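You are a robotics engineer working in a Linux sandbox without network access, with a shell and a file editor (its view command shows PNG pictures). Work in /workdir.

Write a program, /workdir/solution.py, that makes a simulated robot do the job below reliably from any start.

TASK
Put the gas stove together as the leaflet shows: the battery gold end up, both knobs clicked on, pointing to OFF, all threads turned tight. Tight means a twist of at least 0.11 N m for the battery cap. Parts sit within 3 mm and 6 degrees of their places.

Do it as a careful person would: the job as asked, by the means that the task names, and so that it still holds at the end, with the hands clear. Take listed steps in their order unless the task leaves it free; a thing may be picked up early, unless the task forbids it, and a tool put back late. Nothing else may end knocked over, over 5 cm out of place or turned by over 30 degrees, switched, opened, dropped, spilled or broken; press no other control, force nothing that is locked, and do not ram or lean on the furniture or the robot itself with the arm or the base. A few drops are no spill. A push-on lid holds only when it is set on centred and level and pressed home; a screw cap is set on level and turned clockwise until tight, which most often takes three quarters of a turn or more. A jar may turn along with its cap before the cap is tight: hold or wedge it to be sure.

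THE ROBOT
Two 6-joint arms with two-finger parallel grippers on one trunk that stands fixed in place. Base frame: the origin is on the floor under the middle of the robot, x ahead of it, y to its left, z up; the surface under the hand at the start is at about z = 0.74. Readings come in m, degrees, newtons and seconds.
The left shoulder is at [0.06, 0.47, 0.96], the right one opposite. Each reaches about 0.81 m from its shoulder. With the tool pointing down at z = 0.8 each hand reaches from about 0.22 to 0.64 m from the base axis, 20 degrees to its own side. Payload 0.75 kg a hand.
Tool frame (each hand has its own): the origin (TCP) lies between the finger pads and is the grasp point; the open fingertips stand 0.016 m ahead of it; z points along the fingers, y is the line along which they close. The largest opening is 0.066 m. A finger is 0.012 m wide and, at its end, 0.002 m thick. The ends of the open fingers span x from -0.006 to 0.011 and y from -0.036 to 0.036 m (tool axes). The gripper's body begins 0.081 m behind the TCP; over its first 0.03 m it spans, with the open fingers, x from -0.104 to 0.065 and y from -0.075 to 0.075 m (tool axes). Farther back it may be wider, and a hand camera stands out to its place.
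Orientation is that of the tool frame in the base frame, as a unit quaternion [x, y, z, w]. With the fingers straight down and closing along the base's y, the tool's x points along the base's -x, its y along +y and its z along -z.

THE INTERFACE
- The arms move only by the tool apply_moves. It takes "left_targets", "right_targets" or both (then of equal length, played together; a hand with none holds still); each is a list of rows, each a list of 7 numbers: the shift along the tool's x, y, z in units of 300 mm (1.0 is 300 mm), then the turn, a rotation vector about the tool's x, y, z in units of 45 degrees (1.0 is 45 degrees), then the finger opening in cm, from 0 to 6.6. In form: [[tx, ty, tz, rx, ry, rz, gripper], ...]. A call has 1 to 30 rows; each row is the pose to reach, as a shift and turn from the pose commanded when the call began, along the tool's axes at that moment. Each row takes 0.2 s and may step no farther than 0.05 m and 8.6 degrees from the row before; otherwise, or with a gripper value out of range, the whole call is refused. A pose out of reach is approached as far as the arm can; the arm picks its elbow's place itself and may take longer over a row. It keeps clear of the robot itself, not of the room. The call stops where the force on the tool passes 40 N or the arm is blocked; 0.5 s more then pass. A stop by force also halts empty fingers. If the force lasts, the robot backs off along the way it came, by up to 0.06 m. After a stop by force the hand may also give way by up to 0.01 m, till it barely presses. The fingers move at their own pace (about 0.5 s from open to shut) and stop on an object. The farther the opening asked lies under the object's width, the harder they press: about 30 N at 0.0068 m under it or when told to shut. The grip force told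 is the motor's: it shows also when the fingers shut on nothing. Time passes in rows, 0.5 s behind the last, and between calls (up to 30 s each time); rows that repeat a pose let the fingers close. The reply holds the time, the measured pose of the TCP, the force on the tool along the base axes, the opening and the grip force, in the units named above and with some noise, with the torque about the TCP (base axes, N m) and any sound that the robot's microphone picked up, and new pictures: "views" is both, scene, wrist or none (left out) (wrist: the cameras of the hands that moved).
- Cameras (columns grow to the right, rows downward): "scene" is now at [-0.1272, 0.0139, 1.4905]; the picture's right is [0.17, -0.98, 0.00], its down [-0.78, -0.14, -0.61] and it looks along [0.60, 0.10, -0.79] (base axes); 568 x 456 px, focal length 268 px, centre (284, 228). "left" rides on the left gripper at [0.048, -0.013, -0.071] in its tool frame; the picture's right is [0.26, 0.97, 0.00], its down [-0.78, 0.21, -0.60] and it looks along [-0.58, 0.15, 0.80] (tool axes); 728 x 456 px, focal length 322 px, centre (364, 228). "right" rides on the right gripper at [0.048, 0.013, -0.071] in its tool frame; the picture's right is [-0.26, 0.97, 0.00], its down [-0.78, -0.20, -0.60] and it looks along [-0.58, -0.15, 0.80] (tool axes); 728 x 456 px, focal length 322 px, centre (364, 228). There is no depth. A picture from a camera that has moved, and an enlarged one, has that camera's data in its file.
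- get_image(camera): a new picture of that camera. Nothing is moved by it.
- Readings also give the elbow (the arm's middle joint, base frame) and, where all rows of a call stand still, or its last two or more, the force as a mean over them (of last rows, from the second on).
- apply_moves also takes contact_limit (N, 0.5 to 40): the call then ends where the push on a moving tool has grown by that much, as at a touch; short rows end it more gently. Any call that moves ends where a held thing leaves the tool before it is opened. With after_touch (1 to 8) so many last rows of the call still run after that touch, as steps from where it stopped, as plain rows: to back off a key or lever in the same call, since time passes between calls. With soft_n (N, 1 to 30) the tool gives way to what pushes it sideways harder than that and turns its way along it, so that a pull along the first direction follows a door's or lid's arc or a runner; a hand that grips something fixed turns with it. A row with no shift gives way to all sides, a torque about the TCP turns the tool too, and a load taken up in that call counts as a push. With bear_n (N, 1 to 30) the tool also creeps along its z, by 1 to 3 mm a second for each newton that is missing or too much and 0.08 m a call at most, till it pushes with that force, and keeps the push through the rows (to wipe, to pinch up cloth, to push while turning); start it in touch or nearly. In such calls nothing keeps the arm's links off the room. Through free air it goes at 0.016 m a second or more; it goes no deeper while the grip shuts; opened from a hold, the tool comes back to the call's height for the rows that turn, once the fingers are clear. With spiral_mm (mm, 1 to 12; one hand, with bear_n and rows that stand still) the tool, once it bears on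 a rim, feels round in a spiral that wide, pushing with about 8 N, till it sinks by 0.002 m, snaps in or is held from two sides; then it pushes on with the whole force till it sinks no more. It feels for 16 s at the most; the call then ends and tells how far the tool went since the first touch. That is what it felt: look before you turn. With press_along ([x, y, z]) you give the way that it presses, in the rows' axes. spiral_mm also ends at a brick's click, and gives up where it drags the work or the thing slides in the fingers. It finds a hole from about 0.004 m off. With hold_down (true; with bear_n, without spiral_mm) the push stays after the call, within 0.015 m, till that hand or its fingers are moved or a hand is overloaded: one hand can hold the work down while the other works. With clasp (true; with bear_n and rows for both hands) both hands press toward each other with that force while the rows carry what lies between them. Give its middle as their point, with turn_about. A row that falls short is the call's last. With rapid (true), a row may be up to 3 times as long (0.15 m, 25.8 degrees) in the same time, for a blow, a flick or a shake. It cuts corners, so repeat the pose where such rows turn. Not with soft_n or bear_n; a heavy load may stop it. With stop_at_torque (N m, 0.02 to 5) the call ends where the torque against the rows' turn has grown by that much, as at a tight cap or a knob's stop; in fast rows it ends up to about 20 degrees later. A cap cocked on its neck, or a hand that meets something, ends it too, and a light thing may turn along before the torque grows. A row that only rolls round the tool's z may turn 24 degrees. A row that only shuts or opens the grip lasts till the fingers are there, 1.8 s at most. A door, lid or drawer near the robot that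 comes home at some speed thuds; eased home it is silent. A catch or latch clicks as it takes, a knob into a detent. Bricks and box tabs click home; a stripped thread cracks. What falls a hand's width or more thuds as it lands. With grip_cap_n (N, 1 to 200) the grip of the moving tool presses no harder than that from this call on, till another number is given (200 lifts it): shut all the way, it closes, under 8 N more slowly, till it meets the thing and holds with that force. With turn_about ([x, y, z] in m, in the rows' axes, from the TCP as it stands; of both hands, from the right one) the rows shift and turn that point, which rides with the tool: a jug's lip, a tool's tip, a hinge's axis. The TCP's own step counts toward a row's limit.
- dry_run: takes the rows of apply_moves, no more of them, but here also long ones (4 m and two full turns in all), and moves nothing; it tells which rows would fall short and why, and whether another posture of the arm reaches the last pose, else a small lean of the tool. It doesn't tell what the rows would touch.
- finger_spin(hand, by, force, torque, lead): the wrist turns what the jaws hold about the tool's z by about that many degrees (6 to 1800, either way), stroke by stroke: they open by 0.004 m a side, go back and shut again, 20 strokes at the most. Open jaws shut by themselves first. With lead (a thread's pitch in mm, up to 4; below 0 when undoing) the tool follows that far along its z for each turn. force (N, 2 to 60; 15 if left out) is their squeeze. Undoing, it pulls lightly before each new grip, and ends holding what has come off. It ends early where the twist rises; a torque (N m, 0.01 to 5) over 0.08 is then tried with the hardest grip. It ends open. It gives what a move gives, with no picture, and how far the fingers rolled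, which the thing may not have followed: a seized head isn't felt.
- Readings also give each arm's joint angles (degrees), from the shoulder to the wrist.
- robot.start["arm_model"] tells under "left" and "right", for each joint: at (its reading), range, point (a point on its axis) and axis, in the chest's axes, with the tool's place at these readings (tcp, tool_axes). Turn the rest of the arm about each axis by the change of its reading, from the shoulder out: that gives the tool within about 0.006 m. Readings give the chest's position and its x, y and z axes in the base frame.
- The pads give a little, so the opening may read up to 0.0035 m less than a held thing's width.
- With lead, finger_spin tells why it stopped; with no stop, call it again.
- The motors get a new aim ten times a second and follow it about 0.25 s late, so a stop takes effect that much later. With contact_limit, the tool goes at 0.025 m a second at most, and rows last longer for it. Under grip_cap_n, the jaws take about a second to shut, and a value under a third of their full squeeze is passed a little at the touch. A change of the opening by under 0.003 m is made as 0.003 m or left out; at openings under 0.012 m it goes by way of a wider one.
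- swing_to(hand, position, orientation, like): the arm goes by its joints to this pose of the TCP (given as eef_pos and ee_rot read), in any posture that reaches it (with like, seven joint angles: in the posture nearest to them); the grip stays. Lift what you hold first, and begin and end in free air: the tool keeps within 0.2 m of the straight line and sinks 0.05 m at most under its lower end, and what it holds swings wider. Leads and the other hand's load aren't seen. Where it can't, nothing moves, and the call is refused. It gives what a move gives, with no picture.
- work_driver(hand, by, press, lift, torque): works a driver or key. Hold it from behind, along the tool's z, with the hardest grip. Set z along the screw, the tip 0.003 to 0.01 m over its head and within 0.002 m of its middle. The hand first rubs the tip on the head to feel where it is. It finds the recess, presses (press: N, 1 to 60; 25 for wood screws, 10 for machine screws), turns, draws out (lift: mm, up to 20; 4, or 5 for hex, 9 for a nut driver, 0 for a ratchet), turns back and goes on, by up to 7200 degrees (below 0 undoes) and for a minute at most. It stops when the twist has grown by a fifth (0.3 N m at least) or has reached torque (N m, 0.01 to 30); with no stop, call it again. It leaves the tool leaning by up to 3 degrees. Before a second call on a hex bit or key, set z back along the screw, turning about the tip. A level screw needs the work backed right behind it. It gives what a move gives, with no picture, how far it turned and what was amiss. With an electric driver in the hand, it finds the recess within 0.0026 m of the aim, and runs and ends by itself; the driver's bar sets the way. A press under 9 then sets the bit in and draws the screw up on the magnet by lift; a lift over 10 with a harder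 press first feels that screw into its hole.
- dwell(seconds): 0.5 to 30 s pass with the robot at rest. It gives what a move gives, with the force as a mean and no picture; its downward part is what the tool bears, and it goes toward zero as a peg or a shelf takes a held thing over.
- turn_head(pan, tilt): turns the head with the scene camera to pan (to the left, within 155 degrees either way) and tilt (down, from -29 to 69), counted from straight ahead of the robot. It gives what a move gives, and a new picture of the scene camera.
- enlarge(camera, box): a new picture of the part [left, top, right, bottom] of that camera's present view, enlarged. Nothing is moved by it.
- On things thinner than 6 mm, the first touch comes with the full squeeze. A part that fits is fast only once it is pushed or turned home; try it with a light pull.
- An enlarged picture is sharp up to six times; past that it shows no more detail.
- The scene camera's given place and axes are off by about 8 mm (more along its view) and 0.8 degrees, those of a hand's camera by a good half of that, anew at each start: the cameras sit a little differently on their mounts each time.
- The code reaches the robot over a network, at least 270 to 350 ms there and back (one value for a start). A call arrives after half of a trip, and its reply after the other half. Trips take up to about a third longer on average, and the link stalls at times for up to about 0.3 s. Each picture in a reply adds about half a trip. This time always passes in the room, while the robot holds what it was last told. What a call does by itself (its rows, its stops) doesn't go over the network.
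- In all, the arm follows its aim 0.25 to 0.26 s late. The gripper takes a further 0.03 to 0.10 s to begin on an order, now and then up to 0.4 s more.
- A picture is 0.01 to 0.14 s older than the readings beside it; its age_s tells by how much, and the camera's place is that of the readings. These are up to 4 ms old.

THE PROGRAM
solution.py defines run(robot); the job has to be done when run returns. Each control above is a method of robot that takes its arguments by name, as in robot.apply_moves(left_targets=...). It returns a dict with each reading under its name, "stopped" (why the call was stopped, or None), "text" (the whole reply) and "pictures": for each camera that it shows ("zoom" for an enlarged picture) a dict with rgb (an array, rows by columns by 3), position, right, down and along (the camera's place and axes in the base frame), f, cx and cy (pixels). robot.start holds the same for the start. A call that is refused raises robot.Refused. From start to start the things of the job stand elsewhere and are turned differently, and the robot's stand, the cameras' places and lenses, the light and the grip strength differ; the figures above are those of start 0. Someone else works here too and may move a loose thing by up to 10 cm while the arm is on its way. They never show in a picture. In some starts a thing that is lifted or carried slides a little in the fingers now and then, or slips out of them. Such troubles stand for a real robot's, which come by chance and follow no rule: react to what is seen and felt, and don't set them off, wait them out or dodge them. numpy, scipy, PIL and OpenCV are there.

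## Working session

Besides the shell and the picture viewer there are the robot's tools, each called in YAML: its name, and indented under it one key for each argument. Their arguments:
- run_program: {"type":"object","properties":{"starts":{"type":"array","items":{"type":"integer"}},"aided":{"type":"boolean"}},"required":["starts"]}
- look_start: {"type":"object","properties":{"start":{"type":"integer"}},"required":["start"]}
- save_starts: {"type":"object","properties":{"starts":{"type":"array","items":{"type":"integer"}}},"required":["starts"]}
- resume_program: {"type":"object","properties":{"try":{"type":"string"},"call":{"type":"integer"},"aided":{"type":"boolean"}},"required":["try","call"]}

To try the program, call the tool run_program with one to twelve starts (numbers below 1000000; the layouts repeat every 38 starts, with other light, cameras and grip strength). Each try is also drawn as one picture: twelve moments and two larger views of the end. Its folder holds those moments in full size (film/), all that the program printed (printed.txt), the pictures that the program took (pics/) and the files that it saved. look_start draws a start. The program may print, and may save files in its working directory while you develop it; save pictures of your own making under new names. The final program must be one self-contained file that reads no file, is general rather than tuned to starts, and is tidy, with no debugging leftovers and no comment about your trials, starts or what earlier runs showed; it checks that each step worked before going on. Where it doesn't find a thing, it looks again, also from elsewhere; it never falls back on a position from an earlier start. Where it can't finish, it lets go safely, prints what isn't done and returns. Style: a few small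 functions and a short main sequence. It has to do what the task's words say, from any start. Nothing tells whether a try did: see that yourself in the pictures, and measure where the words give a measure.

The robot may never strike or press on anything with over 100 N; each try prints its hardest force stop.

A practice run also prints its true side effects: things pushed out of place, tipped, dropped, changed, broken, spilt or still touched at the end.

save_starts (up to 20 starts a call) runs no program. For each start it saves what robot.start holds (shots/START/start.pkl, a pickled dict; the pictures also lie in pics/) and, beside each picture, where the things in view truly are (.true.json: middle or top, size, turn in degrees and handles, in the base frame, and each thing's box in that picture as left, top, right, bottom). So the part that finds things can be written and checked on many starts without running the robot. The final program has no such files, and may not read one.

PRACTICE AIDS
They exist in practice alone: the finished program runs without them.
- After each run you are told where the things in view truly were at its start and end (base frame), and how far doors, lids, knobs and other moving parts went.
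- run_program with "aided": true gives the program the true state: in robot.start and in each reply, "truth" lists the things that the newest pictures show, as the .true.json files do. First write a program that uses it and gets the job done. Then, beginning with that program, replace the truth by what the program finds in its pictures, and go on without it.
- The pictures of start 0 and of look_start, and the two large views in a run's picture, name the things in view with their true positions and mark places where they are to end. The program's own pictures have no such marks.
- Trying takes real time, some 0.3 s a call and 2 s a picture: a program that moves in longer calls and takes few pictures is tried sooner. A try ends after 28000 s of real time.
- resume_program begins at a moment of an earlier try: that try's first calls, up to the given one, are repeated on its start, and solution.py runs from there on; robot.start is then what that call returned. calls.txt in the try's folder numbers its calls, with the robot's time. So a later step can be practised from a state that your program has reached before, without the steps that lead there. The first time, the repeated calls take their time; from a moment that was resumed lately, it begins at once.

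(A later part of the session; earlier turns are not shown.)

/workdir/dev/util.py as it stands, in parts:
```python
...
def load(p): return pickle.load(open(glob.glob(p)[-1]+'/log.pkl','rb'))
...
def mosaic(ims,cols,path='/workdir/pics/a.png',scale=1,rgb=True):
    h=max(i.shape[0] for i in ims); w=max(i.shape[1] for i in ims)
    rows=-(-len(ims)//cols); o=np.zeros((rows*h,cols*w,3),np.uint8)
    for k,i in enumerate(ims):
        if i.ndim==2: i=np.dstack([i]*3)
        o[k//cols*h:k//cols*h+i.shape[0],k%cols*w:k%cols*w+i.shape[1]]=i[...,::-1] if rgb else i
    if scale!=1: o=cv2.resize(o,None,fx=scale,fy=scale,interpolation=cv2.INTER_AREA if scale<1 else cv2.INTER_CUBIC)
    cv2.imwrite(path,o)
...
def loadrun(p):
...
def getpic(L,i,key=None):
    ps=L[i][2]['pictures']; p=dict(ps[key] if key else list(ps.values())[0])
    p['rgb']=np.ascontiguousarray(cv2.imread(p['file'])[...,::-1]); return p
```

View /workdir/pics/a.png

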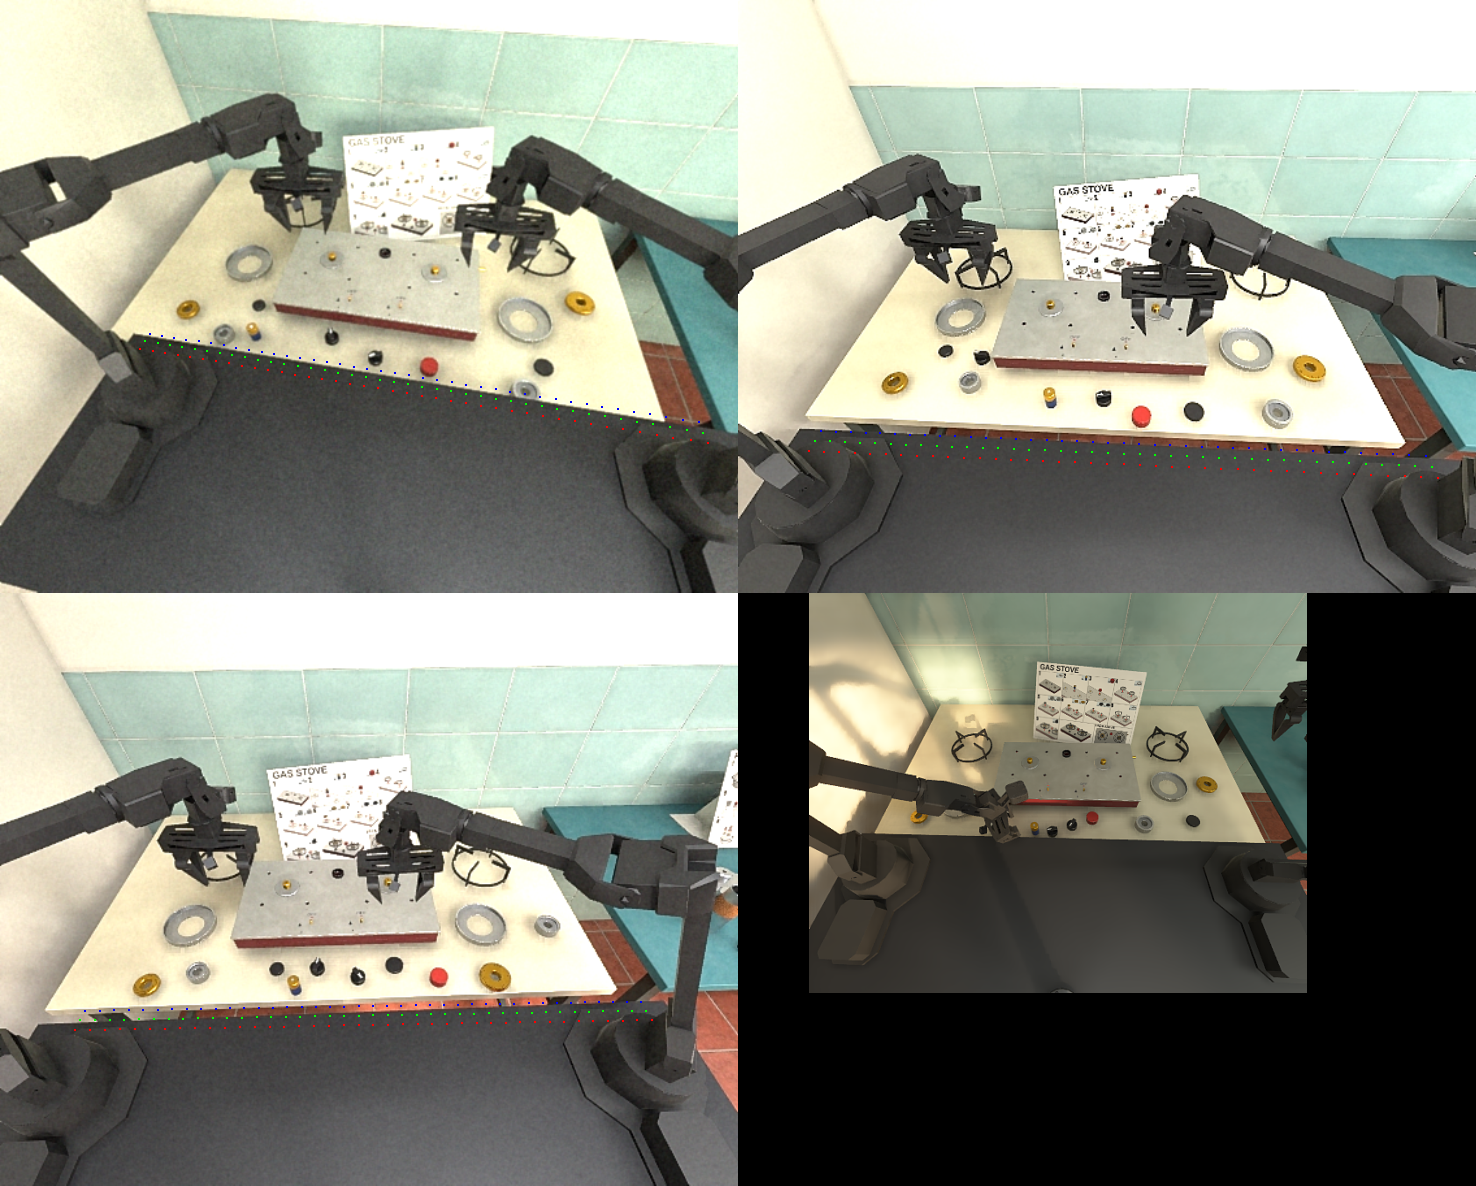

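```bash
cd /workdir && cat dev/core.py
```

```text
import cv2
import numpy as np
from scipy.optimize import least_squares
from scipy.spatial.transform import Rotation

inv, norm = np.linalg.inv, np.linalg.norm
SIDE = {"left": 1, "right": -1}
TABLE, HOB = 0.74, 0.81          # heights of the table and of the stove's top plate
OPEN = 0.066


class Trouble(Exception):
    """A step did not work out."""


# ---------------------------------------------------------------- geometry

def turn(axis, degrees):
    c, s = np.cos(np.radians(degrees)), np.sin(np.radians(degrees))
    i, j = {"x": (1, 2), "y": (2, 0), "z": (0, 1)}[axis]
    T = np.eye(4)
    T[i, i], T[i, j], T[j, i], T[j, j] = c, -s, s, c
    return T


def shift(x=0.0, y=0.0, z=0.0):
    T = np.eye(4)
    T[:3, 3] = x, y, z
    return T


def twist(v):
    T = shift(*v[:3])
    T[:3, :3] = Rotation.from_rotvec(v[3:]).as_matrix()
    return T


def untwist(T):
    return np.r_[T[:3, 3], Rotation.from_matrix(T[:3, :3]).as_rotvec()]


def carry(T, points):
    return np.asarray(points) @ T[:3, :3].T + T[:3, 3]


def heading(T):
    return np.degrees(np.arctan2(T[1, 0] - T[0, 1], T[0, 0] + T[1, 1]))


def lean(T):
    return np.degrees(np.arccos(np.clip(T[2, 2], -1, 1)))


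def tool(point, azimuth=0.0, tilt=0.0):
    """Fingers down, tipped forward by tilt towards the azimuth, closing level."""
    return shift(*point) @ turn("z", azimuth) @ turn("y", 180 - tilt)


def between(A, B, step, angle):
    """Poses on the straight way from A to B, at most step and angle apart."""
    spin = untwist(inv(A) @ B)[3:]
    n = int(max(norm(B[:3, 3] - A[:3, 3]) / step, np.degrees(norm(spin)) / angle)) + 1
    return [shift(*(B[:3, 3] - A[:3, 3]) * k / n) @ A @ twist(np.r_[0, 0, 0, spin * k / n])
            for k in range(1, n + 1)]


UPPER, FORE, HAND = (0.05955, 0.0, 0.3), 0.3, 0.1997


def shoulder(side):
    return np.array([0.06, 0.47 * SIDE[side], 0.96])


def forward(side, q):
    return (shift(*shoulder(side)) @ turn("z", q[0]) @ turn("y", q[1]) @ shift(*UPPER) @ turn("y", q[2])
            @ shift(z=FORE) @ turn("z", q[3]) @ turn("y", q[4]) @ turn("z", q[5]) @ shift(z=HAND))


def inverse(side, T):
    """Joint angles (elbow up) for a tool pose; the arm is stretched if the pose is too far."""
    w = T[:3, 3] - HAND * T[:3, 2] - shoulder(side)
    upper, crook = norm(UPPER), np.arctan2(UPPER[0], UPPER[2])
    bend = np.arccos(np.clip((w @ w - upper ** 2 - FORE ** 2) / (2 * upper * FORE), -1, 0.965))
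    lift = np.arctan2(norm(w[:2]), w[2]) - np.arctan2(FORE * np.sin(bend), upper + FORE * np.cos(bend))
    q = np.degrees([np.arctan2(w[1], w[0]), lift - crook, bend + crook])
    R = (turn("z", q[0]) @ turn("y", q[1] + q[2])).T @ T
    wrist = np.arctan2(R[1, 2], R[0, 2]), np.arccos(np.clip(R[2, 2], -1, 1)), np.arctan2(R[2, 1], -R[2, 0])
    return np.r_[q, np.degrees(wrist)]


# ---------------------------------------------------------------- outlines

def circle(x, y, z, r, n=24, sign=0):
    """Edge samples: point, tangent, and +1 / -1 if the outside is the brighter / darker side."""
    a = (np.arange(n) + 0.5) * 2 * np.pi / n
    c, s, o = np.cos(a), np.sin(a), np.ones(n)
    return np.stack([x + r * c, y + r * s, z * o, -s, c, 0 * o, sign * o], 1)


def line(a, b, n, sign=0):
    a, b = np.array(a, float), np.array(b, float)
    points = a + (b - a) * (np.arange(n)[:, None] + 0.5) / n
    return np.hstack([points, np.tile([*(b - a) / norm(b - a), sign], (n, 1))])


BURNER = {"left": (0.025, 0.135), "right": (0.025, -0.135)}
HOLES = np.array([(x + i, y + j, 0) for x, y in BURNER.values() for i in (0.058, -0.058) for j in (0.058, -0.058)])
STOVE_EDGES = np.vstack(
    [circle(*hole, 0.00433, 16, 1) for hole in HOLES]
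    + [circle(-0.079, y, 0, 0.0026, 8) for y in (0.0615, -0.0615)]
    + [line((0.135, y, 0), (-0.135, y, 0), 24) for y in (0.25, -0.25)]
    + [line((0.135, 0.25, 0), (0.135, -0.25, 0), 40)])


# ---------------------------------------------------------------- pictures

def camera_pose(picture):
    T = shift(*picture["position"])
    axes = np.stack([picture["right"], picture["down"], picture["along"]], 1)
    T[:3, :3] = Rotation.from_matrix(axes).as_matrix()
    return T


class View:
    """A picture with the best known pose of its camera."""

    def __init__(self, picture, pose):
        self.pose, self.f = pose, picture["f"]
        self.centre = np.array([picture["cx"], picture["cy"]])
        self.rgb = picture["rgb"]
        self.tone = cv2.GaussianBlur(np.sqrt(self.rgb.astype(np.float32) + 4), (0, 0), 0.8)
        self.clear = np.pad(np.ones(np.subtract(self.rgb.shape[:2], 6), np.uint8), 3)

    def pixel(self, points):
        p = carry(inv(self.pose), points)
        return p[..., :2] / np.maximum(p[..., 2:], 1e-3) * self.f + self.centre

    def ground(self, pixels, z):
        rays = np.insert((pixels - self.centre) / self.f, 2, 1, axis=-1) @ self.pose[:3, :3].T
        return self.pose[:3, 3] + rays * (z - self.pose[2, 3]) / np.minimum(rays[..., 2:], -1e-6)

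    def sample(self, image, pixels):
        grid = np.float32(pixels - 0.5).reshape(-1, pixels.shape[-2], 2)
        values = cv2.remap(image, grid, None, cv2.INTER_LINEAR)
        return values.reshape(pixels.shape[:-1] + image.shape[2:])

    def normals(self, T, edges):
        at = self.pixel(carry(T, edges[:, :3]))
        along = self.pixel(carry(T, edges[:, :3] + 1e-4 * edges[:, 3:6])) - at
        along /= norm(along, axis=1, keepdims=True) + 1e-12
        return at, along @ [[0, 1], [-1, 0]]

    def nearest_edges(self, T, edges, reach):
        """For each sample the place, normal and weight of the picture's edge next to it."""
        at, across = self.normals(T, edges)
        steps = np.arange(-reach - 1, reach + 1.1, 0.5)
        comb = at[:, None] + steps[:, None] * across[:, None]
        along = across[:, None, ::-1] * [1, -1]
        profile = sum(self.sample(self.tone, comb + k * along) for k in (-1, 0, 1)) / 3
        slope = profile[:, 2:] - profile[:, :-2]
        size = norm(slope, axis=2) / 1.73 * (slope.sum(2) * edges[:, 6:7] >= 0)
        peak = (size[:, 1:-1] >= size[:, 2:]) & (size[:, 1:-1] > size[:, :-2])
        merit = size[:, 1:-1] * peak * np.exp(-0.5 * (steps[2:-2] / (0.6 * reach)) ** 2)
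        best = merit.argmax(1)
        a, b, c = (size[np.arange(len(at)), best + k] for k in range(3))
        offset = steps[best + 2] + np.clip(0.25 * (a - c) / np.minimum(a - 2 * b + c, -1e-6), -0.5, 0.5)
        seen = self.sample(self.clear, comb[:, [0, len(steps) // 2, -1]]).all(1)
        weight = np.clip((b - 0.1) / 0.4, 0, 1) * (merit.max(1) > 0) * seen
        return at + offset[:, None] * across, across, weight, seen

    def holes(self):
        """Places on the hob's plane of dark round spots as large as the holes for the pan supports."""
        grey = self.tone.mean(2) ** 2
        dark = grey < 0.55 * cv2.morphologyEx(grey, cv2.MORPH_CLOSE, np.ones((45, 45), np.uint8))
        found = []
        for contour in cv2.findContours(np.uint8(dark), cv2.RETR_LIST, cv2.CHAIN_APPROX_NONE)[0]:
            rim = self.ground(contour[:, 0] + 0.5, HOB)
            radii = norm(rim - rim.mean(0), axis=1)
            if len(rim) > 7 and 0.0022 < radii.mean() < 0.0065 and radii.std() < 0.25 * radii.mean():
                found.append(rim.mean(0))
        return np.reshape(found, (-1, 3))


def fit(views, outline, T, slack, reaches=(5, 3, 2, 2)):
    """Moves the pose T, within its slack, until the outline lies on the views' edges.

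    Returns the pose, its information matrix and the share of the outline that was found.
    """
    start, x, prior = T, np.zeros(6), np.diag(np.maximum(slack, 1e-6) ** -2.0)
    for reach in reaches:
        rows, misses, weights, seen = [], [], [], 0
        for view in views:
            edges = outline(carry(inv(T), view.pose[:3, 3]))
            found, across, weight, clear = view.nearest_edges(T, edges, reach)
            gaps = [((view.pixel(carry(start @ twist(x + dx), edges[:, :3])) - found) * across).sum(1)
                    for dx in np.vstack([np.zeros(6), 1e-5 * np.eye(6)])]
            rows.append((np.array(gaps[1:]) - gaps[0]).T / 1e-5)
            misses.append(gaps[0])
            weights.append(weight)
            seen += clear.sum()
        J, miss, weight, dx = np.vstack(rows), np.hstack(misses), np.hstack(weights), np.zeros(6)
        for scale in reach * np.array([1, 0.5, 0.3, 0.25, 0.25]):
            w = weight / (1 + ((miss + J @ dx) / scale) ** 2) ** 2
            information = J.T @ (J * w[:, None]) + prior
            dx = -np.linalg.solve(information, J.T @ (w * miss) + prior @ x)
        x = x + dx
        T = start @ twist(x)
    return T, information, (weight * (abs(miss + J @ dx) < 1)).sum() / max(seen, 1)


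def match_holes(view, stove, reach):
    """The stove's pose as this view has it, roughly, from the holes in its top."""
    spots, holes = view.holes(), carry(stove, HOLES)
    guesses = [s - h for s in spots for h in holes if norm(s - h) < reach]
    if not guesses:
        return stove, 0

    def gaps(guess):
        return norm(spots[:, None] - holes - guess, axis=2)

    guess = max(guesses, key=lambda g: np.exp(-(gaps(g).min(0) / 0.015) ** 2).sum() - 0.3 * norm(g) / reach)
    paired = gaps(guess).min(0) < 0.03
    pixels = view.pixel(spots[gaps(guess).argmin(0)[paired]])
    eye = view.pose

    def moved(x):
        return shift(*guess) @ eye @ twist(x) @ inv(eye) @ stove

    def misfit(x):
        return np.r_[(view.pixel(carry(moved(x), HOLES[paired])) - pixels).ravel(), x[:3] / 0.01, x[3:] / 0.05]

    result = least_squares(misfit, np.zeros(6), loss="soft_l1")
    return moved(result.x), int((norm(result.fun[:-6].reshape(-1, 2), axis=1) < 4).sum())


# ---------------------------------------------------------------- arms

FRICTION = np.array([0.28, 0.8, 0.6, 0.25, 0.25, 0.35])     # degrees by which a moving joint trails its aim
FINGER = np.array([(x, y, z) for z, xs, ys in ((0.016, (-0.006, 0.006), (0, 0.003)),
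                                               (-0.06, (-0.02, 0.03), (0, 0.04))) for x in xs for y in ys])


class Arm:
    """One arm, driven in true poses: its joint offsets, sag and friction are made up for."""

    def __init__(self, robot, side):
        self.robot, self.side = robot, side
        self.offsets, self.mount_error = np.zeros(6), np.zeros(6)
        self.grip = OPEN
        self.take(robot.start)
        self.mount = inv(self.read) @ camera_pose(robot.start["pictures"][side])
        self.sightings = []
        self.swing(self.read)

    def swing(self, aim):
        """The one absolute command, after which the arm's aim is known again."""
        quaternion = Rotation.from_matrix(aim[:3, :3]).as_quat()
        self.take(self.robot.swing_to(hand=self.side, position=aim[:3, 3].tolist(), orientation=quaternion.tolist()))
        self.aim = aim

    def take(self, reply):
        self.reply = reply
        self.read = shift(*reply[self.side + "_eef_pos"])
        self.read[:3, :3] = Rotation.from_quat(reply[self.side + "_ee_rot"]).as_matrix()
        self.joints = inverse(self.side, self.read)
        self.width = reply[self.side + "_width"]
        self.force = np.array(reply[self.side + "_wrist_force"])

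    @property
    def pose(self):
        return forward(self.side, self.joints + self.offsets)

    def sag(self, q):
        reach = forward(self.side, q) @ [0, 0, -0.1, 1]
        return np.array([0, 2.3 * norm(reach[:2] - shoulder(self.side)[:2]), 0.7, 0, 0.1, 0])

    def send(self, aims, **options):
        """Plays the aims, 30 at a time; tells why the arm stopped, if it did."""
        for first in range(0, len(aims), 30):
            steps = [untwist(inv(self.aim) @ aim) for aim in aims[first:first + 30]]
            rows = [[*map(float, s[:3] / 0.3), *map(float, np.degrees(s[3:]) / 45), 100 * self.grip] for s in steps]
            self.take(self.robot.apply_moves(**{self.side + "_targets": rows}, **options))
            self.aim = aims[first:first + 30][-1]
            if self.reply["stopped"]:
                self.aim = self.read
                return self.reply["stopped"]
            if "out of reach" in self.reply["text"]:
                self.swing(self.read)
                return "out of reach"

    def move(self, *goals, step=0.035, angle=7.0, rest=0, **options):
        """Straight from goal to goal."""
        q, aims, pose = self.joints, [], self.pose
        trail = np.clip(inverse(self.side, self.aim) + self.sag(q) - q, -FRICTION, FRICTION)
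        last = self.aim
        for goal in goals:
            for pose in between(pose, goal, step, angle):
                previous, q = q, inverse(self.side, pose) - self.offsets
                trail = np.clip(trail + 4 * (q - previous), -FRICTION, FRICTION)
                aims += between(last, forward(self.side, q - self.sag(q) + trail), 0.048, 8.4)
                last = aims[-1]
        return self.send(aims + aims[-1:] * rest, **options)

    def settle(self, goal, within=0.0007, tries=6):
        """Small corrections until the tool is at the goal."""
        for _ in range(tries):
            miss = goal[:3, 3] - self.pose[:3, 3]
            if norm(miss * [1, 1, 0.6]) < within and norm(untwist(inv(self.pose) @ goal)[3:]) < 0.015:
                break
            error = inverse(self.side, goal) - self.offsets - self.joints
            aim = inverse(self.side, self.aim)
            trail = aim + self.sag(self.joints) - self.joints
            wanted = np.sign(error) * np.maximum(np.sign(error) * trail,
                                                 np.minimum(0.8 * FRICTION, np.sign(error) * trail + 4 * abs(error)))
            self.send(between(self.aim, forward(self.side, aim + wanted - trail + 0.8 * error), 0.048, 8.4))

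    def look(self, picture=None):
        picture = picture or self.robot.get_image(camera=self.side)["pictures"][self.side]
        view = View(picture, self.pose @ self.mount @ twist(self.mount_error))
        view.finger_pose = self.pose
        return view


def locate_stove(view, stove, reach):
    rough, holes = match_holes(view, stove, reach)
    pose, information, share = fit([view], lambda eye: STOVE_EDGES, rough, np.r_[[0.01] * 3, [0.05] * 3])
    return pose, information, holes


def calibrate(arms, stove):
    """Joint offsets, camera mounts and the stove's place that explain the hands' views of the stove."""
    def unpack(x):
        for k, arm in enumerate(arms):
            arm.offsets, arm.mount_error = x[12 * k:12 * k + 6], x[12 * k + 6:12 * k + 12]
        return stove @ shift(*x[-4:-1]) @ turn("z", x[-1])

    def misfit(x):
        placed, out = unpack(x), [x / spread]
        for arm in arms:
            for q, seen, whiten in arm.sightings:
                camera = forward(arm.side, q + arm.offsets) @ arm.mount @ twist(arm.mount_error)
                out.append(whiten @ untwist(inv(camera @ seen) @ placed))
        return np.concatenate(out)

    spread = np.r_[np.tile([2, 2, 2, 3, 3, 3] + [0.004] * 3 + [0.006] * 3, len(arms)), 0.02, 0.02, 0.001, 2]
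    start = np.r_[np.concatenate([np.r_[arm.offsets, arm.mount_error] for arm in arms]), np.zeros(4)]
    result = least_squares(misfit, start, x_scale=spread, loss="soft_l1", max_nfev=15)
    return unpack(result.x)


def sight_stove(arm, stove):
    view = arm.look()
    pose, information, holes = locate_stove(view, stove, 0.055)
    if holes >= 3:
        about_tool = inv(pose) @ arm.pose
        play = np.zeros((6, 6))
        for k, size in enumerate([0.0005] * 3 + [0.0015] * 3):
            effect = untwist(about_tool @ twist(size * np.eye(6)[k]) @ inv(about_tool))
            play += np.outer(effect, effect)
        whiten = inv(np.linalg.cholesky(inv(information) + play))
        arm.sightings.append((arm.joints, inv(view.pose) @ pose, whiten))
    return holes >= 3


def parked(side):
    return tool((0.30, 0.47 * SIDE[side], 1.13))


def table_view(robot, pose=None, zoom=3):
    """The head camera's enlarged pictures of the table, joined into one."""
    base = robot.start["pictures"]["scene"]
    height, width = base["rgb"].shape[:2]
    corners = View(base, camera_pose(base)).pixel([(x, y, TABLE) for x in (0.2, 0.92) for y in (-0.68, 0.72)])
    left, top = np.maximum(corners.min(0), 0).astype(int)
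    right, bottom = np.minimum(corners.max(0), (width, height)).astype(int)
    w, h = width / zoom, height / zoom
    joined = np.zeros((zoom * height, zoom * width, 3), np.uint8)
    for u in np.linspace(left, right - w, int(np.ceil((right - left) / (w - 4)))):
        for v in np.linspace(top, bottom - h, int(np.ceil((bottom - top) / (h - 4)))):
            tile = robot.enlarge(camera="scene", box=[u, v, u + w, v + h])["pictures"]["zoom"]
            k = zoom * base["f"] / tile["f"]
            warp = np.array([[k, 0, zoom * base["cx"] - k * (tile["cx"] - 0.5) - 0.5],
                             [0, k, zoom * base["cy"] - k * (tile["cy"] - 0.5) - 0.5]])
            cv2.warpAffine(tile["rgb"], warp, joined.shape[1::-1], joined, cv2.INTER_LINEAR, cv2.BORDER_TRANSPARENT)
    picture = {"rgb": joined, **{key: zoom * base[key] for key in ("f", "cx", "cy")}}
    return View(picture, camera_pose(base) if pose is None else pose)


def bearing(side, point):
    way = np.asarray(point)[:2] - shoulder(side)[:2]
    return np.degrees(np.arctan2(way[1], way[0]))


def set_up(robot):
    arms = {side: Arm(robot, side) for side in SIDE}
    for arm in arms.values():
        arm.move(parked(arm.side))
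    view = table_view(robot)
    seen, _, holes = locate_stove(view, shift(0.5, 0, HOB), 0.4)
    if holes < 6:
        raise Trouble("the stove is not in sight")
    stove = shift(seen[0, 3], seen[1, 3], HOB) @ turn("z", heading(seen))
    for side, arm in arms.items():
        burner = carry(stove, (*BURNER[side], 0))
        for back, up, swing, tilt in ((0.15, 0.17, 0, 0), (0.13, 0.11, 50, 0), (0.13, 0.11, -50, 0), (0.14, 0.05, 0, 30),
                                      (0.10, 0.20, 20, -15), (0.13, 0.07, -25, 15), (0.11, 0.08, 25, 5)):
            azimuth = bearing(side, burner) + swing
            point = burner + turn("z", azimuth)[:3, :3] @ [-back + 0.03, 0, up]
            arm.move(tool(point, azimuth, tilt), rest=1)
            if sight_stove(arm, stove):
                stove = calibrate(list(arms.values()), stove)
        arm.move(shift(z=0.1) @ arm.pose, parked(side))
    view.pose = stove @ inv(seen) @ view.pose
    return arms, stove, view
```

```bash
cd /workdir && cat dev/wrap.py dev/util.py dev/rp.py dev/e4.py dev/a4.py; ls dev runs
```

```text
# ---- development wrapper
import pickle as _pickle, traceback as _tb, time as _time, zlib as _zlib
_LOG = []
class _Rec:
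    def __init__(s, r): s._r = r; s.start = r.start; s.Refused = r.Refused; s._add('start', {}, r.start)
    def _add(s, name, kw, rep):
        d = {k: v for k, v in rep.items() if k != 'pictures'}
        d['pictures'] = {k: {**{a: b for a, b in p.items() if a != 'rgb'}, 'crc': _zlib.crc32(np.ascontiguousarray(p['rgb']).tobytes())} for k, p in (rep.get('pictures') or {}).items()}
        _LOG.append((name, kw, d))
    def __getattr__(s, name):
        def call(**kw):
            rep = getattr(s._r, name)(**kw); s._add(name, kw, rep); return rep
        return call
def note(*a):
    np.set_printoptions(suppress=True, linewidth=200, precision=2)
    print('[%d]' % (len(_LOG) - 1), *a)
_run = run
def run(robot):
    try: _run(_Rec(robot))
    except Exception: print(_tb.format_exc())
    finally: _pickle.dump(_LOG, open('log.pkl', 'wb'))
exec(open('/workdir/dev/base.py').read())
import glob, json, os, sys
np.set_printoptions(suppress=True,linewidth=200,precision=2)
def load(p): return pickle.load(open(glob.glob(p)[-1]+'/log.pkl','rb'))
def rectify(pic,c,z,half=(.16,.28),res=.0005):
    X,Y=np.meshgrid(np.arange(half[0],-half[0],-res),np.arange(half[1],-half[1],-res),indexing='ij')
    uv=proj(pic,np.stack([X+c[0],Y+c[1],0*X+z],-1)).astype(np.float32)
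    return cv2.remap(pic['rgb'],uv[...,0]-.5,uv[...,1]-.5,cv2.INTER_CUBIC)
def mosaic(ims,cols,path='/workdir/pics/a.png',scale=1,rgb=True):
    h=max(i.shape[0] for i in ims); w=max(i.shape[1] for i in ims)
    rows=-(-len(ims)//cols); o=np.zeros((rows*h,cols*w,3),np.uint8)
    for k,i in enumerate(ims):
        if i.ndim==2: i=np.dstack([i]*3)
        o[k//cols*h:k//cols*h+i.shape[0],k%cols*w:k%cols*w+i.shape[1]]=i[...,::-1] if rgb else i
    if scale!=1: o=cv2.resize(o,None,fx=scale,fy=scale,interpolation=cv2.INTER_AREA if scale<1 else cv2.INTER_CUBIC)
    cv2.imwrite(path,o)
import zlib
def loadrun(p):
    d=sorted(glob.glob(p if '/' in p else '/workdir/runs/'+p))[-1]
    L=pickle.load(open(d+'/log.pkl','rb')); idx={}
    cache=d+'/crc.pkl'
    if os.path.exists(cache): idx=pickle.load(open(cache,'rb'))
    else:
        for f in glob.glob(d+'/pics/*.png'):
            idx[zlib.crc32(np.ascontiguousarray(cv2.imread(f)[...,::-1]).tobytes())]=f
        try: pickle.dump(idx,open(cache,'wb'))
        except OSError: pass
    for n,kw,r in L:
        for p in r['pictures'].values(): p['file']=idx.get(p['crc'])
    return L
def getpic(L,i,key=None):
    ps=L[i][2]['pictures']; p=dict(ps[key] if key else list(ps.values())[0])
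    p['rgb']=np.ascontiguousarray(cv2.imread(p['file'])[...,::-1]); return p
# offline replay helpers
exec(open('/workdir/dev/util.py').read())
class Replay:
    class Refused(Exception): pass
    class End(Exception): pass
    def __init__(s,L): s.L=L; s.i=0; s.start=s._rep(0)
    def _rep(s,i):
        r=dict(s.L[i][2]); r['pictures']={k:getpic(s.L,i,k) for k in r['pictures']}; return r
    def __getattr__(s,name):
        def call(**kw):
            s.i+=1
            if s.i>=len(s.L): raise Replay.End()
            assert s.L[s.i][0]==name,(s.i,s.L[s.i][0],name)
            return s._rep(s.i)
        return call
def run_code(run):
    d=sorted(glob.glob('/workdir/runs/'+run))[-1]
    return open(d+'/solution.py').read().split('# ---- development wrapper')[0]
def last_reading(L,i):
    while 'left_eef_pos' not in L[i][2]: i-=1
    return L[i][2]
def view_at(L,i,arms,scene=None):
    cam=L[i][1].get('camera')
    pic=getpic(L,i)
    if cam=='scene': return View(pic,scene.pose)
    a=arms[cam]; a.take(last_reading(L,i)); return a.look(pic)
def overlay(view,T,E,im=None,col=(0,255,0),scale=1):
    im=cv2.resize(view.rgb,None,fx=scale,fy=scale,interpolation=cv2.INTER_CUBIC) if im is None else im
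    for u,v in view.pixel(carry(T,E[:,:3]))*scale:
        if 1<=u<im.shape[1]-1 and 1<=v<im.shape[0]-1: im[int(v-.5):int(v-.5)+2,int(u-.5):int(u-.5)+2]=col
    return im
def note(*a): pass

def truth(robot,name):
    return [t for t in robot.start['truth'] if t['name']==name]
def zoom_at(robot,arm,P,r):
    view=View(robot.start['pictures'][arm.side],arm.pose@arm.mount@twist(arm.mount_error))
    u,v=view.pixel(P); w=min(max(r*view.f/norm(P-view.pose[:3,3])*1.3,38),200)
    u=np.clip(u,1.6*w,728-1.6*w); v=np.clip(v,w,456-w)
    return robot.enlarge(camera=arm.side,box=[float(x) for x in (u-1.6*w,v-w,u+1.6*w,v+w)])
def run(robot):
    arms,stove,view=set_up(robot)
    note('stove',stove[:3,3]*1e3,heading(stove),truth(robot,'gas stove')[0]['centre'])
    for a in arms.values(): note(a.side,len(a.sightings),a.offsets,a.mount_error[:3]*1e3,np.degrees(a.mount_error[3:]))
    a=arms['left']; D=[]
    def rec(tag): D.append((tag,inverse('left',a.aim),a.joints,a.force,a.aim,a.read))
    T=tool((.47,.18,.9),-35,5)
    a.move(T); rec('start')
    q=inverse('left',a.aim)
    for k in range(40):
        q=q+np.array([.04,.06,-.08,.04,.04,.04]); a.send([forward('left',q)]); rec('creep')
    for k in range(4): a.send([a.aim]*3); rec('still')
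    for k in range(50):
        q=q-np.array([.04,.06,-.08,.04,.04,.04]); a.send([forward('left',q)]); rec('back')
    rng=np.random.default_rng(0); q0=inverse('left',T)
    for k in range(12):
        a.move(shift(*rng.uniform(-.02,.02,3))@T); 
        a.send(between(a.aim,forward('left',q0),.04,8)+[forward('left',q0+FRICTION*m) for m in np.repeat([2,-1.7,1.45,-1.25,1.05,-.9,.7,-.5,0],2)]); rec('dither')
    for k in range(12):
        a.move(shift(*rng.uniform(-.02,.02,3))@T); 
        a.move(shift(z=.02)@T,T); rec('from above')
    _pickle.dump(D,open('dyn.pkl','wb'))
    a.move(shift(z=.1)@a.pose,parked('left'))
    for t in robot.start['truth']:
        if t['name'] not in('stove knob','igniter battery','battery cap','pan support'): continue
        P=np.array(t['centre']); a=arms['left' if P[1]>0 else 'right']; az=bearing(a.side,P); r=t['size'][0]/2
        if r<.08: r=.025
        for tilt,back,up in [(-10,0.0,.07+r*.5),(25,.03+r,.06)] if r<.08 else [(0,.09,.13),(30,.19,.05)]:
            p=P+turn('z',az)[:3,:3]@[-back,0,up]
            a.move(shift(z=.95-a.pose[2,3])@a.pose,tool((*p[:2],.95),az,tilt),tool(p,az,tilt),rest=1)
            zoom_at(robot,a,P,r*(1 if r<.08 else .8))
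            note('part',t['name'],P*1e3,t['yaw'])
        a.move(shift(z=.95-a.pose[2,3])@a.pose,parked(a.side))
exec(open('/workdir/dev/rp.py').read()); exec(run_code('006_start4'))
L=loadrun('006_start4'); R=Replay(L)
arms,stove,scene=set_up(R)
def multi(idx,c,circles,free_z=True,show=True):
    V=[view_at(L,i,arms) for i in idx]
    circles=np.array(circles,float); n=len(circles)
    x=np.r_[np.zeros(2*len(V)),circles[:,:2].ravel()/1e3]; x0=x.copy()
    def E(x,k):
        rz=x[2*len(V):].reshape(-1,2); out=[]
        T=shift(c[0]+x[2*k],c[1]+x[2*k+1],c[2]); eye=carry(inv(T),V[k].pose[:3,3])
        for (r,z),m in zip(rz,circles[:,2]):
            e=circle(0,0,z,r,48); out.append(e)
        return T,np.vstack(out)
    def vis(k):
        T,e=E(x0,k); eye=carry(inv(T),V[k].pose[:3,3]); m=np.repeat(circles[:,2],48)
        near=((eye[:2]-e[:,:2])*e[:,:2]).sum(1)/norm(e[:,:2],axis=1)/norm(eye-e[:,:3],axis=1)
        return np.where(m==0,True,np.where(m>0,near>.05,near<-.1))
    for w in (20,12,7,4,3,2):
        obs=[]
        for k,v in enumerate(V):
            f,a,wt,_=v.nearest_edges(*E(x,k),w); obs.append((f,a,wt*vis(k)))
        def res(y):
            r=[]
            for k,(v,(f,a,wt)) in enumerate(zip(V,obs)):
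                T,e=E(y,k); r.append(((v.pixel(carry(T,e[:,:3]))-f)*a).sum(1)*wt)
            d=y-x0; pr=np.full(len(y),300.0 if w<10 else 1e5); pr[:2*len(V)]=30; pr[2*len(V)+1]=1e6
            return np.concatenate(r+[d*pr])
        x=least_squares(res,x,loss='cauchy',f_scale=w/5,x_scale=.001).x
    print(idx,'centres',x[:2*len(V)]*1e3,'r,z',(x[2*len(V):].reshape(-1,2)*1e3).round(1).tolist())
    ims=[]
    for k,v in enumerate(V):
        T,e=E(x,k); ims.append(overlay(v,T,e[vis(k)]))
    return ims
if __name__=='__main__':
    ims=[]
    S=lambda p:carry(stove,(*p,0))
    ims+=multi((68,70),S((.025,.135)),[(7.5,20,0),(9.5,18,1),(9.5,4,1),(31.5,4,0),(33,2.5,1),(33,0,1)])
    ims+=multi((72,74),S((-.095,.06)),[(3,0,1),(2,15,0),(3,14,1)])
    ims+=multi((76,78),S((.07,0)),[(16.5,0,1),(16.5,11,1),(15.5,12,1),(14,10.5,-1),(14,0,-1)])
    ims+=multi((99,101),(.428,-.5,.74),[(27.5,24,0),(21.5,24,0),(20,22.5,-1),(20,17,-1),(10.5,17,0),(27.5,0,1),(27.5,17,1)])
    ims+=multi((124,126),(.324,.378,.74),[(22.5,24,0),(17.5,24,0),(16,22.5,-1),(16,17,-1),(10.5,17,0),(22.5,0,1),(22.5,17,1)])
    ims+=multi((104,106),(.287,-.32,.74),[(32,17.5,0),(34,15.5,1),(34,6,1),(13,17.5,0),(11.5,16,-1),(11.5,6,-1)])
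    mosaic(ims,3,scale=.9)
    ims=multi((129,131),(.297,.487,.74),[(24.5,17.5,0),(26.5,15.5,1),(26.5,6,1),(11,17.5,0),(9.5,16,-1),(9.5,6,-1)])
    ims+=multi((109,111),(.328,-.087,.74),[(20,16,0),(22,14,1),(22,7,1)])
    ims+=multi((134,136),(.328,.194,.74),[(15.5,16,0),(17.5,14,1),(17.5,7,1)])
    ims+=multi((94,96,119,121)[:2],(.445,-.328,.74),[(65,16,0),(62,16,0),(34,1,0),(65,0,1)])
    mosaic(ims,3,path='pics/b.png',scale=.9)
dev:
a1.pkl
a1.py
a2.pkl
a2.py
a3.py
a4.py
base.py
core.py
e1.py
e2.py
e3.py
e4.py
eng.py
rp.py
util.py
wrap.py

runs:
003_start0
004_start1
004_start2
004_start45
004_start58
004_start6
005_start10
005_start16
006_start4
007_start10
```

View /workdir/start0/pics/000_scene.png

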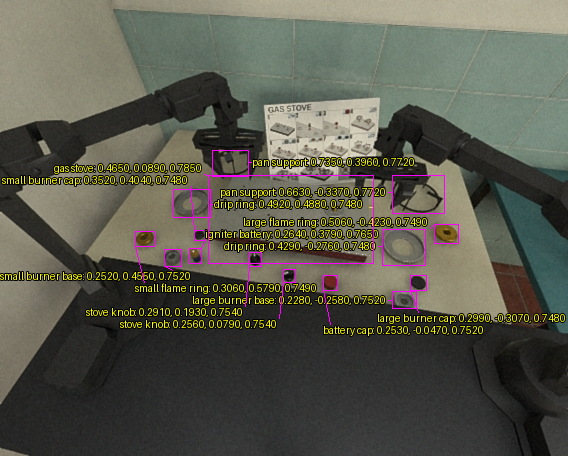

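```bash
cd /workdir && ls runs/007_start10 runs/006_start4 shots/0 shots/0/pics; cat runs/007_start10/printed.txt | tail -30; cat dev/base.py; python -c "
import json
for t in json.load(open('shots/0/pics/000_scene.true.json')): print(t)" | head -40
```

```text
runs/006_start4:
calls.txt
crc.pkl
film
film.png
log.pkl
pics
printed.txt
solution.py

runs/007_start10:
calls.txt
crc.pkl
dyn.pkl
film
film.png
log.pkl
pics
printed.txt
solution.py

shots/0:
pics
start.pkl

shots/0/pics:
000_left.json
000_left.png
000_left.true.json
000_right.json
000_right.png
000_right.true.json
000_scene.json
000_scene.png
000_scene.true.json
[186] part pan support [ 639. -422.  772.] -104.0
[188] part pan support [ 639. -422.  772.] -104.0
[191] part pan support [618. 401. 772.] 98.0
[193] part pan support [618. 401. 772.] 98.0
[196] part igniter battery [240.  99. 765.] 12.0
Traceback (most recent call last):
  File "solution.py", line 476, in run
    try: _run(_Rec(robot))
         ~~~~^^^^^^^^^^^^^
  File "solution.py", line 452, in run
    a.move(shift(z=.95-a.pose[2,3])@a.pose,tool((*p[:2],.95),az,tilt),tool(p,az,tilt),rest=1)
    ~~~~~~^^^^^^^^^^^^^^^^^^^^^^^^^^^^^^^^^^^^^^^^^^^^^^^^^^^^^^^^^^^^^^^^^^^^^^^^^^^^^^^^^^^
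  File "solution.py", line 302, in move
    return self.send(aims + aims[-1:] * rest, **options)
           ~~~~~~~~~^^^^^^^^^^^^^^^^^^^^^^^^^^^^^^^^^^^^
  File "solution.py", line 288, in send
    self.swing(self.read)
    ~~~~~~~~~~^^^^^^^^^^^
  File "solution.py", line 258, in swing
    self.take(self.robot.swing_to(hand=self.side, position=aim[:3, 3].tolist(), orientation=quaternion.tolist()))
              ~~~~~~~~~~~~~~~~~~~^^^^^^^^^^^^^^^^^^^^^^^^^^^^^^^^^^^^^^^^^^^^^^^^^^^^^^^^^^^^^^^^^^^^^^^^^^^^^^^
  File "solution.py", line 469, in call
    rep = getattr(s._r, name)(**kw); s._add(name, kw, rep); return rep
Refused: it found no way there; nothing moved

import numpy as np, cv2, pickle
from scipy.spatial.transform import Rotation as Rot
SIDE={'left':1,'right':-1}
def rx(a): return Rot.from_euler('x',a,degrees=True).as_matrix()
def ry(a): return Rot.from_euler('y',a,degrees=True).as_matrix()
def rz(a): return Rot.from_euler('z',a,degrees=True).as_matrix()
def pose(R=np.eye(3),p=(0,0,0)):
    T=np.eye(4); T[:3,:3]=R; T[:3,3]=p; return T
inv=np.linalg.inv
def tool(p,az=0,tilt=0):
    return pose(rz(az)@ry(180-tilt),p)
def shoulder(h): return np.array([0.06,0.47*SIDE[h],0.96])
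def fk(h,q):
    s=-SIDE[h]
    R=rz(s*q[0])@ry(q[1]); p=shoulder(h)+R@[0.05955,0,0.3]
    R=R@ry(q[2]); p=p+R[:,2]*0.3
    R=R@rz(s*q[3])@ry(q[4])@rz(s*q[5])
    return pose(R,p+R[:,2]*0.1997)
def ik(h,T):
    s=-SIDE[h]
    w=T[:3,3]-0.1997*T[:3,2]-shoulder(h)
    a=np.degrees(np.arctan2(w[1],w[0])); d=np.linalg.norm(w); L=np.hypot(.05955,.3); off=np.degrees(np.arctan2(.05955,.3))
    c=(d*d-L*L-.09)/(.6*L)
    if c>1: return None
    e=np.arccos(c)
    q1=np.degrees(np.arctan2(np.hypot(w[0],w[1]),w[2])-np.arctan2(.3*np.sin(e),L+.3*np.cos(e)))-off
    q2=np.degrees(e)+off
    r1,b,r2=Rot.from_matrix((rz(a)@ry(q1+q2)).T@T[:3,:3]).as_euler('ZYZ',degrees=True)
    return np.array([s*a,q1,q2,s*r1,b,s*r2])
def read_pose(r,h): return pose(Rot.from_quat(r[h+'_ee_rot']).as_matrix(),r[h+'_eef_pos'])
def joints(r,h): return np.delete(np.array(r[h+'_joint angles']),2)
def rows_between(A,B,grip,step=0.04,turn=7.5,base=None):
    base=A if base is None else base
    rv=Rot.from_matrix(A[:3,:3].T@B[:3,:3]).as_rotvec()
    n=int(max(1,np.ceil(np.linalg.norm(B[:3,3]-A[:3,3])/step),np.ceil(np.degrees(np.linalg.norm(rv))/turn)))
    out=[]
    for k in range(1,n+1):
        T=inv(base)@pose(A[:3,:3]@Rot.from_rotvec(rv*k/n).as_matrix(),A[:3,3]+(B[:3,3]-A[:3,3])*k/n)
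        out.append([*map(float,T[:3,3]/0.3),*map(float,Rot.from_matrix(T[:3,:3]).as_rotvec(degrees=True)/45),grip])
    return out
LOG=[]
def log(tag,r,**kw):
    d={k:v for k,v in r.items() if k!='pictures'}; d['tag']=tag; d.update(kw)
    d['pictures']={k:dict(v) for k,v in (r.get('pictures') or {}).items()}
    LOG.append(d); return r
def dump(): pickle.dump(LOG,open('log.pkl','wb'))
def swing(robot,h,T):
    return robot.swing_to(hand=h,position=[float(v) for v in T[:3,3]],orientation=[float(v) for v in Rot.from_matrix(T[:3,:3]).as_quat()])
def proj(pic,P):
    d=np.asarray(P,float)-pic['position']
    z=d@pic['along']
    return np.stack([pic['cx']+pic['f']*(d@pic['right'])/z,pic['cy']+pic['f']*(d@pic['down'])/z],-1)
time_s
things
```

```bash
cd /workdir && cat > /tmp/t.py <<'E'
exec(open('/workdir/dev/util.py').read())
L=loadrun('007*')
mosaic([getpic(L,i)['rgb'] for i in (186,188,191,193)],2)
L=loadrun('006*')
mosaic([getpic(L,i)['rgb'] for i in (81,84,86,88)],2,path='pics/b.png')
E
python /tmp/t.py
```

```text
(no output)
```

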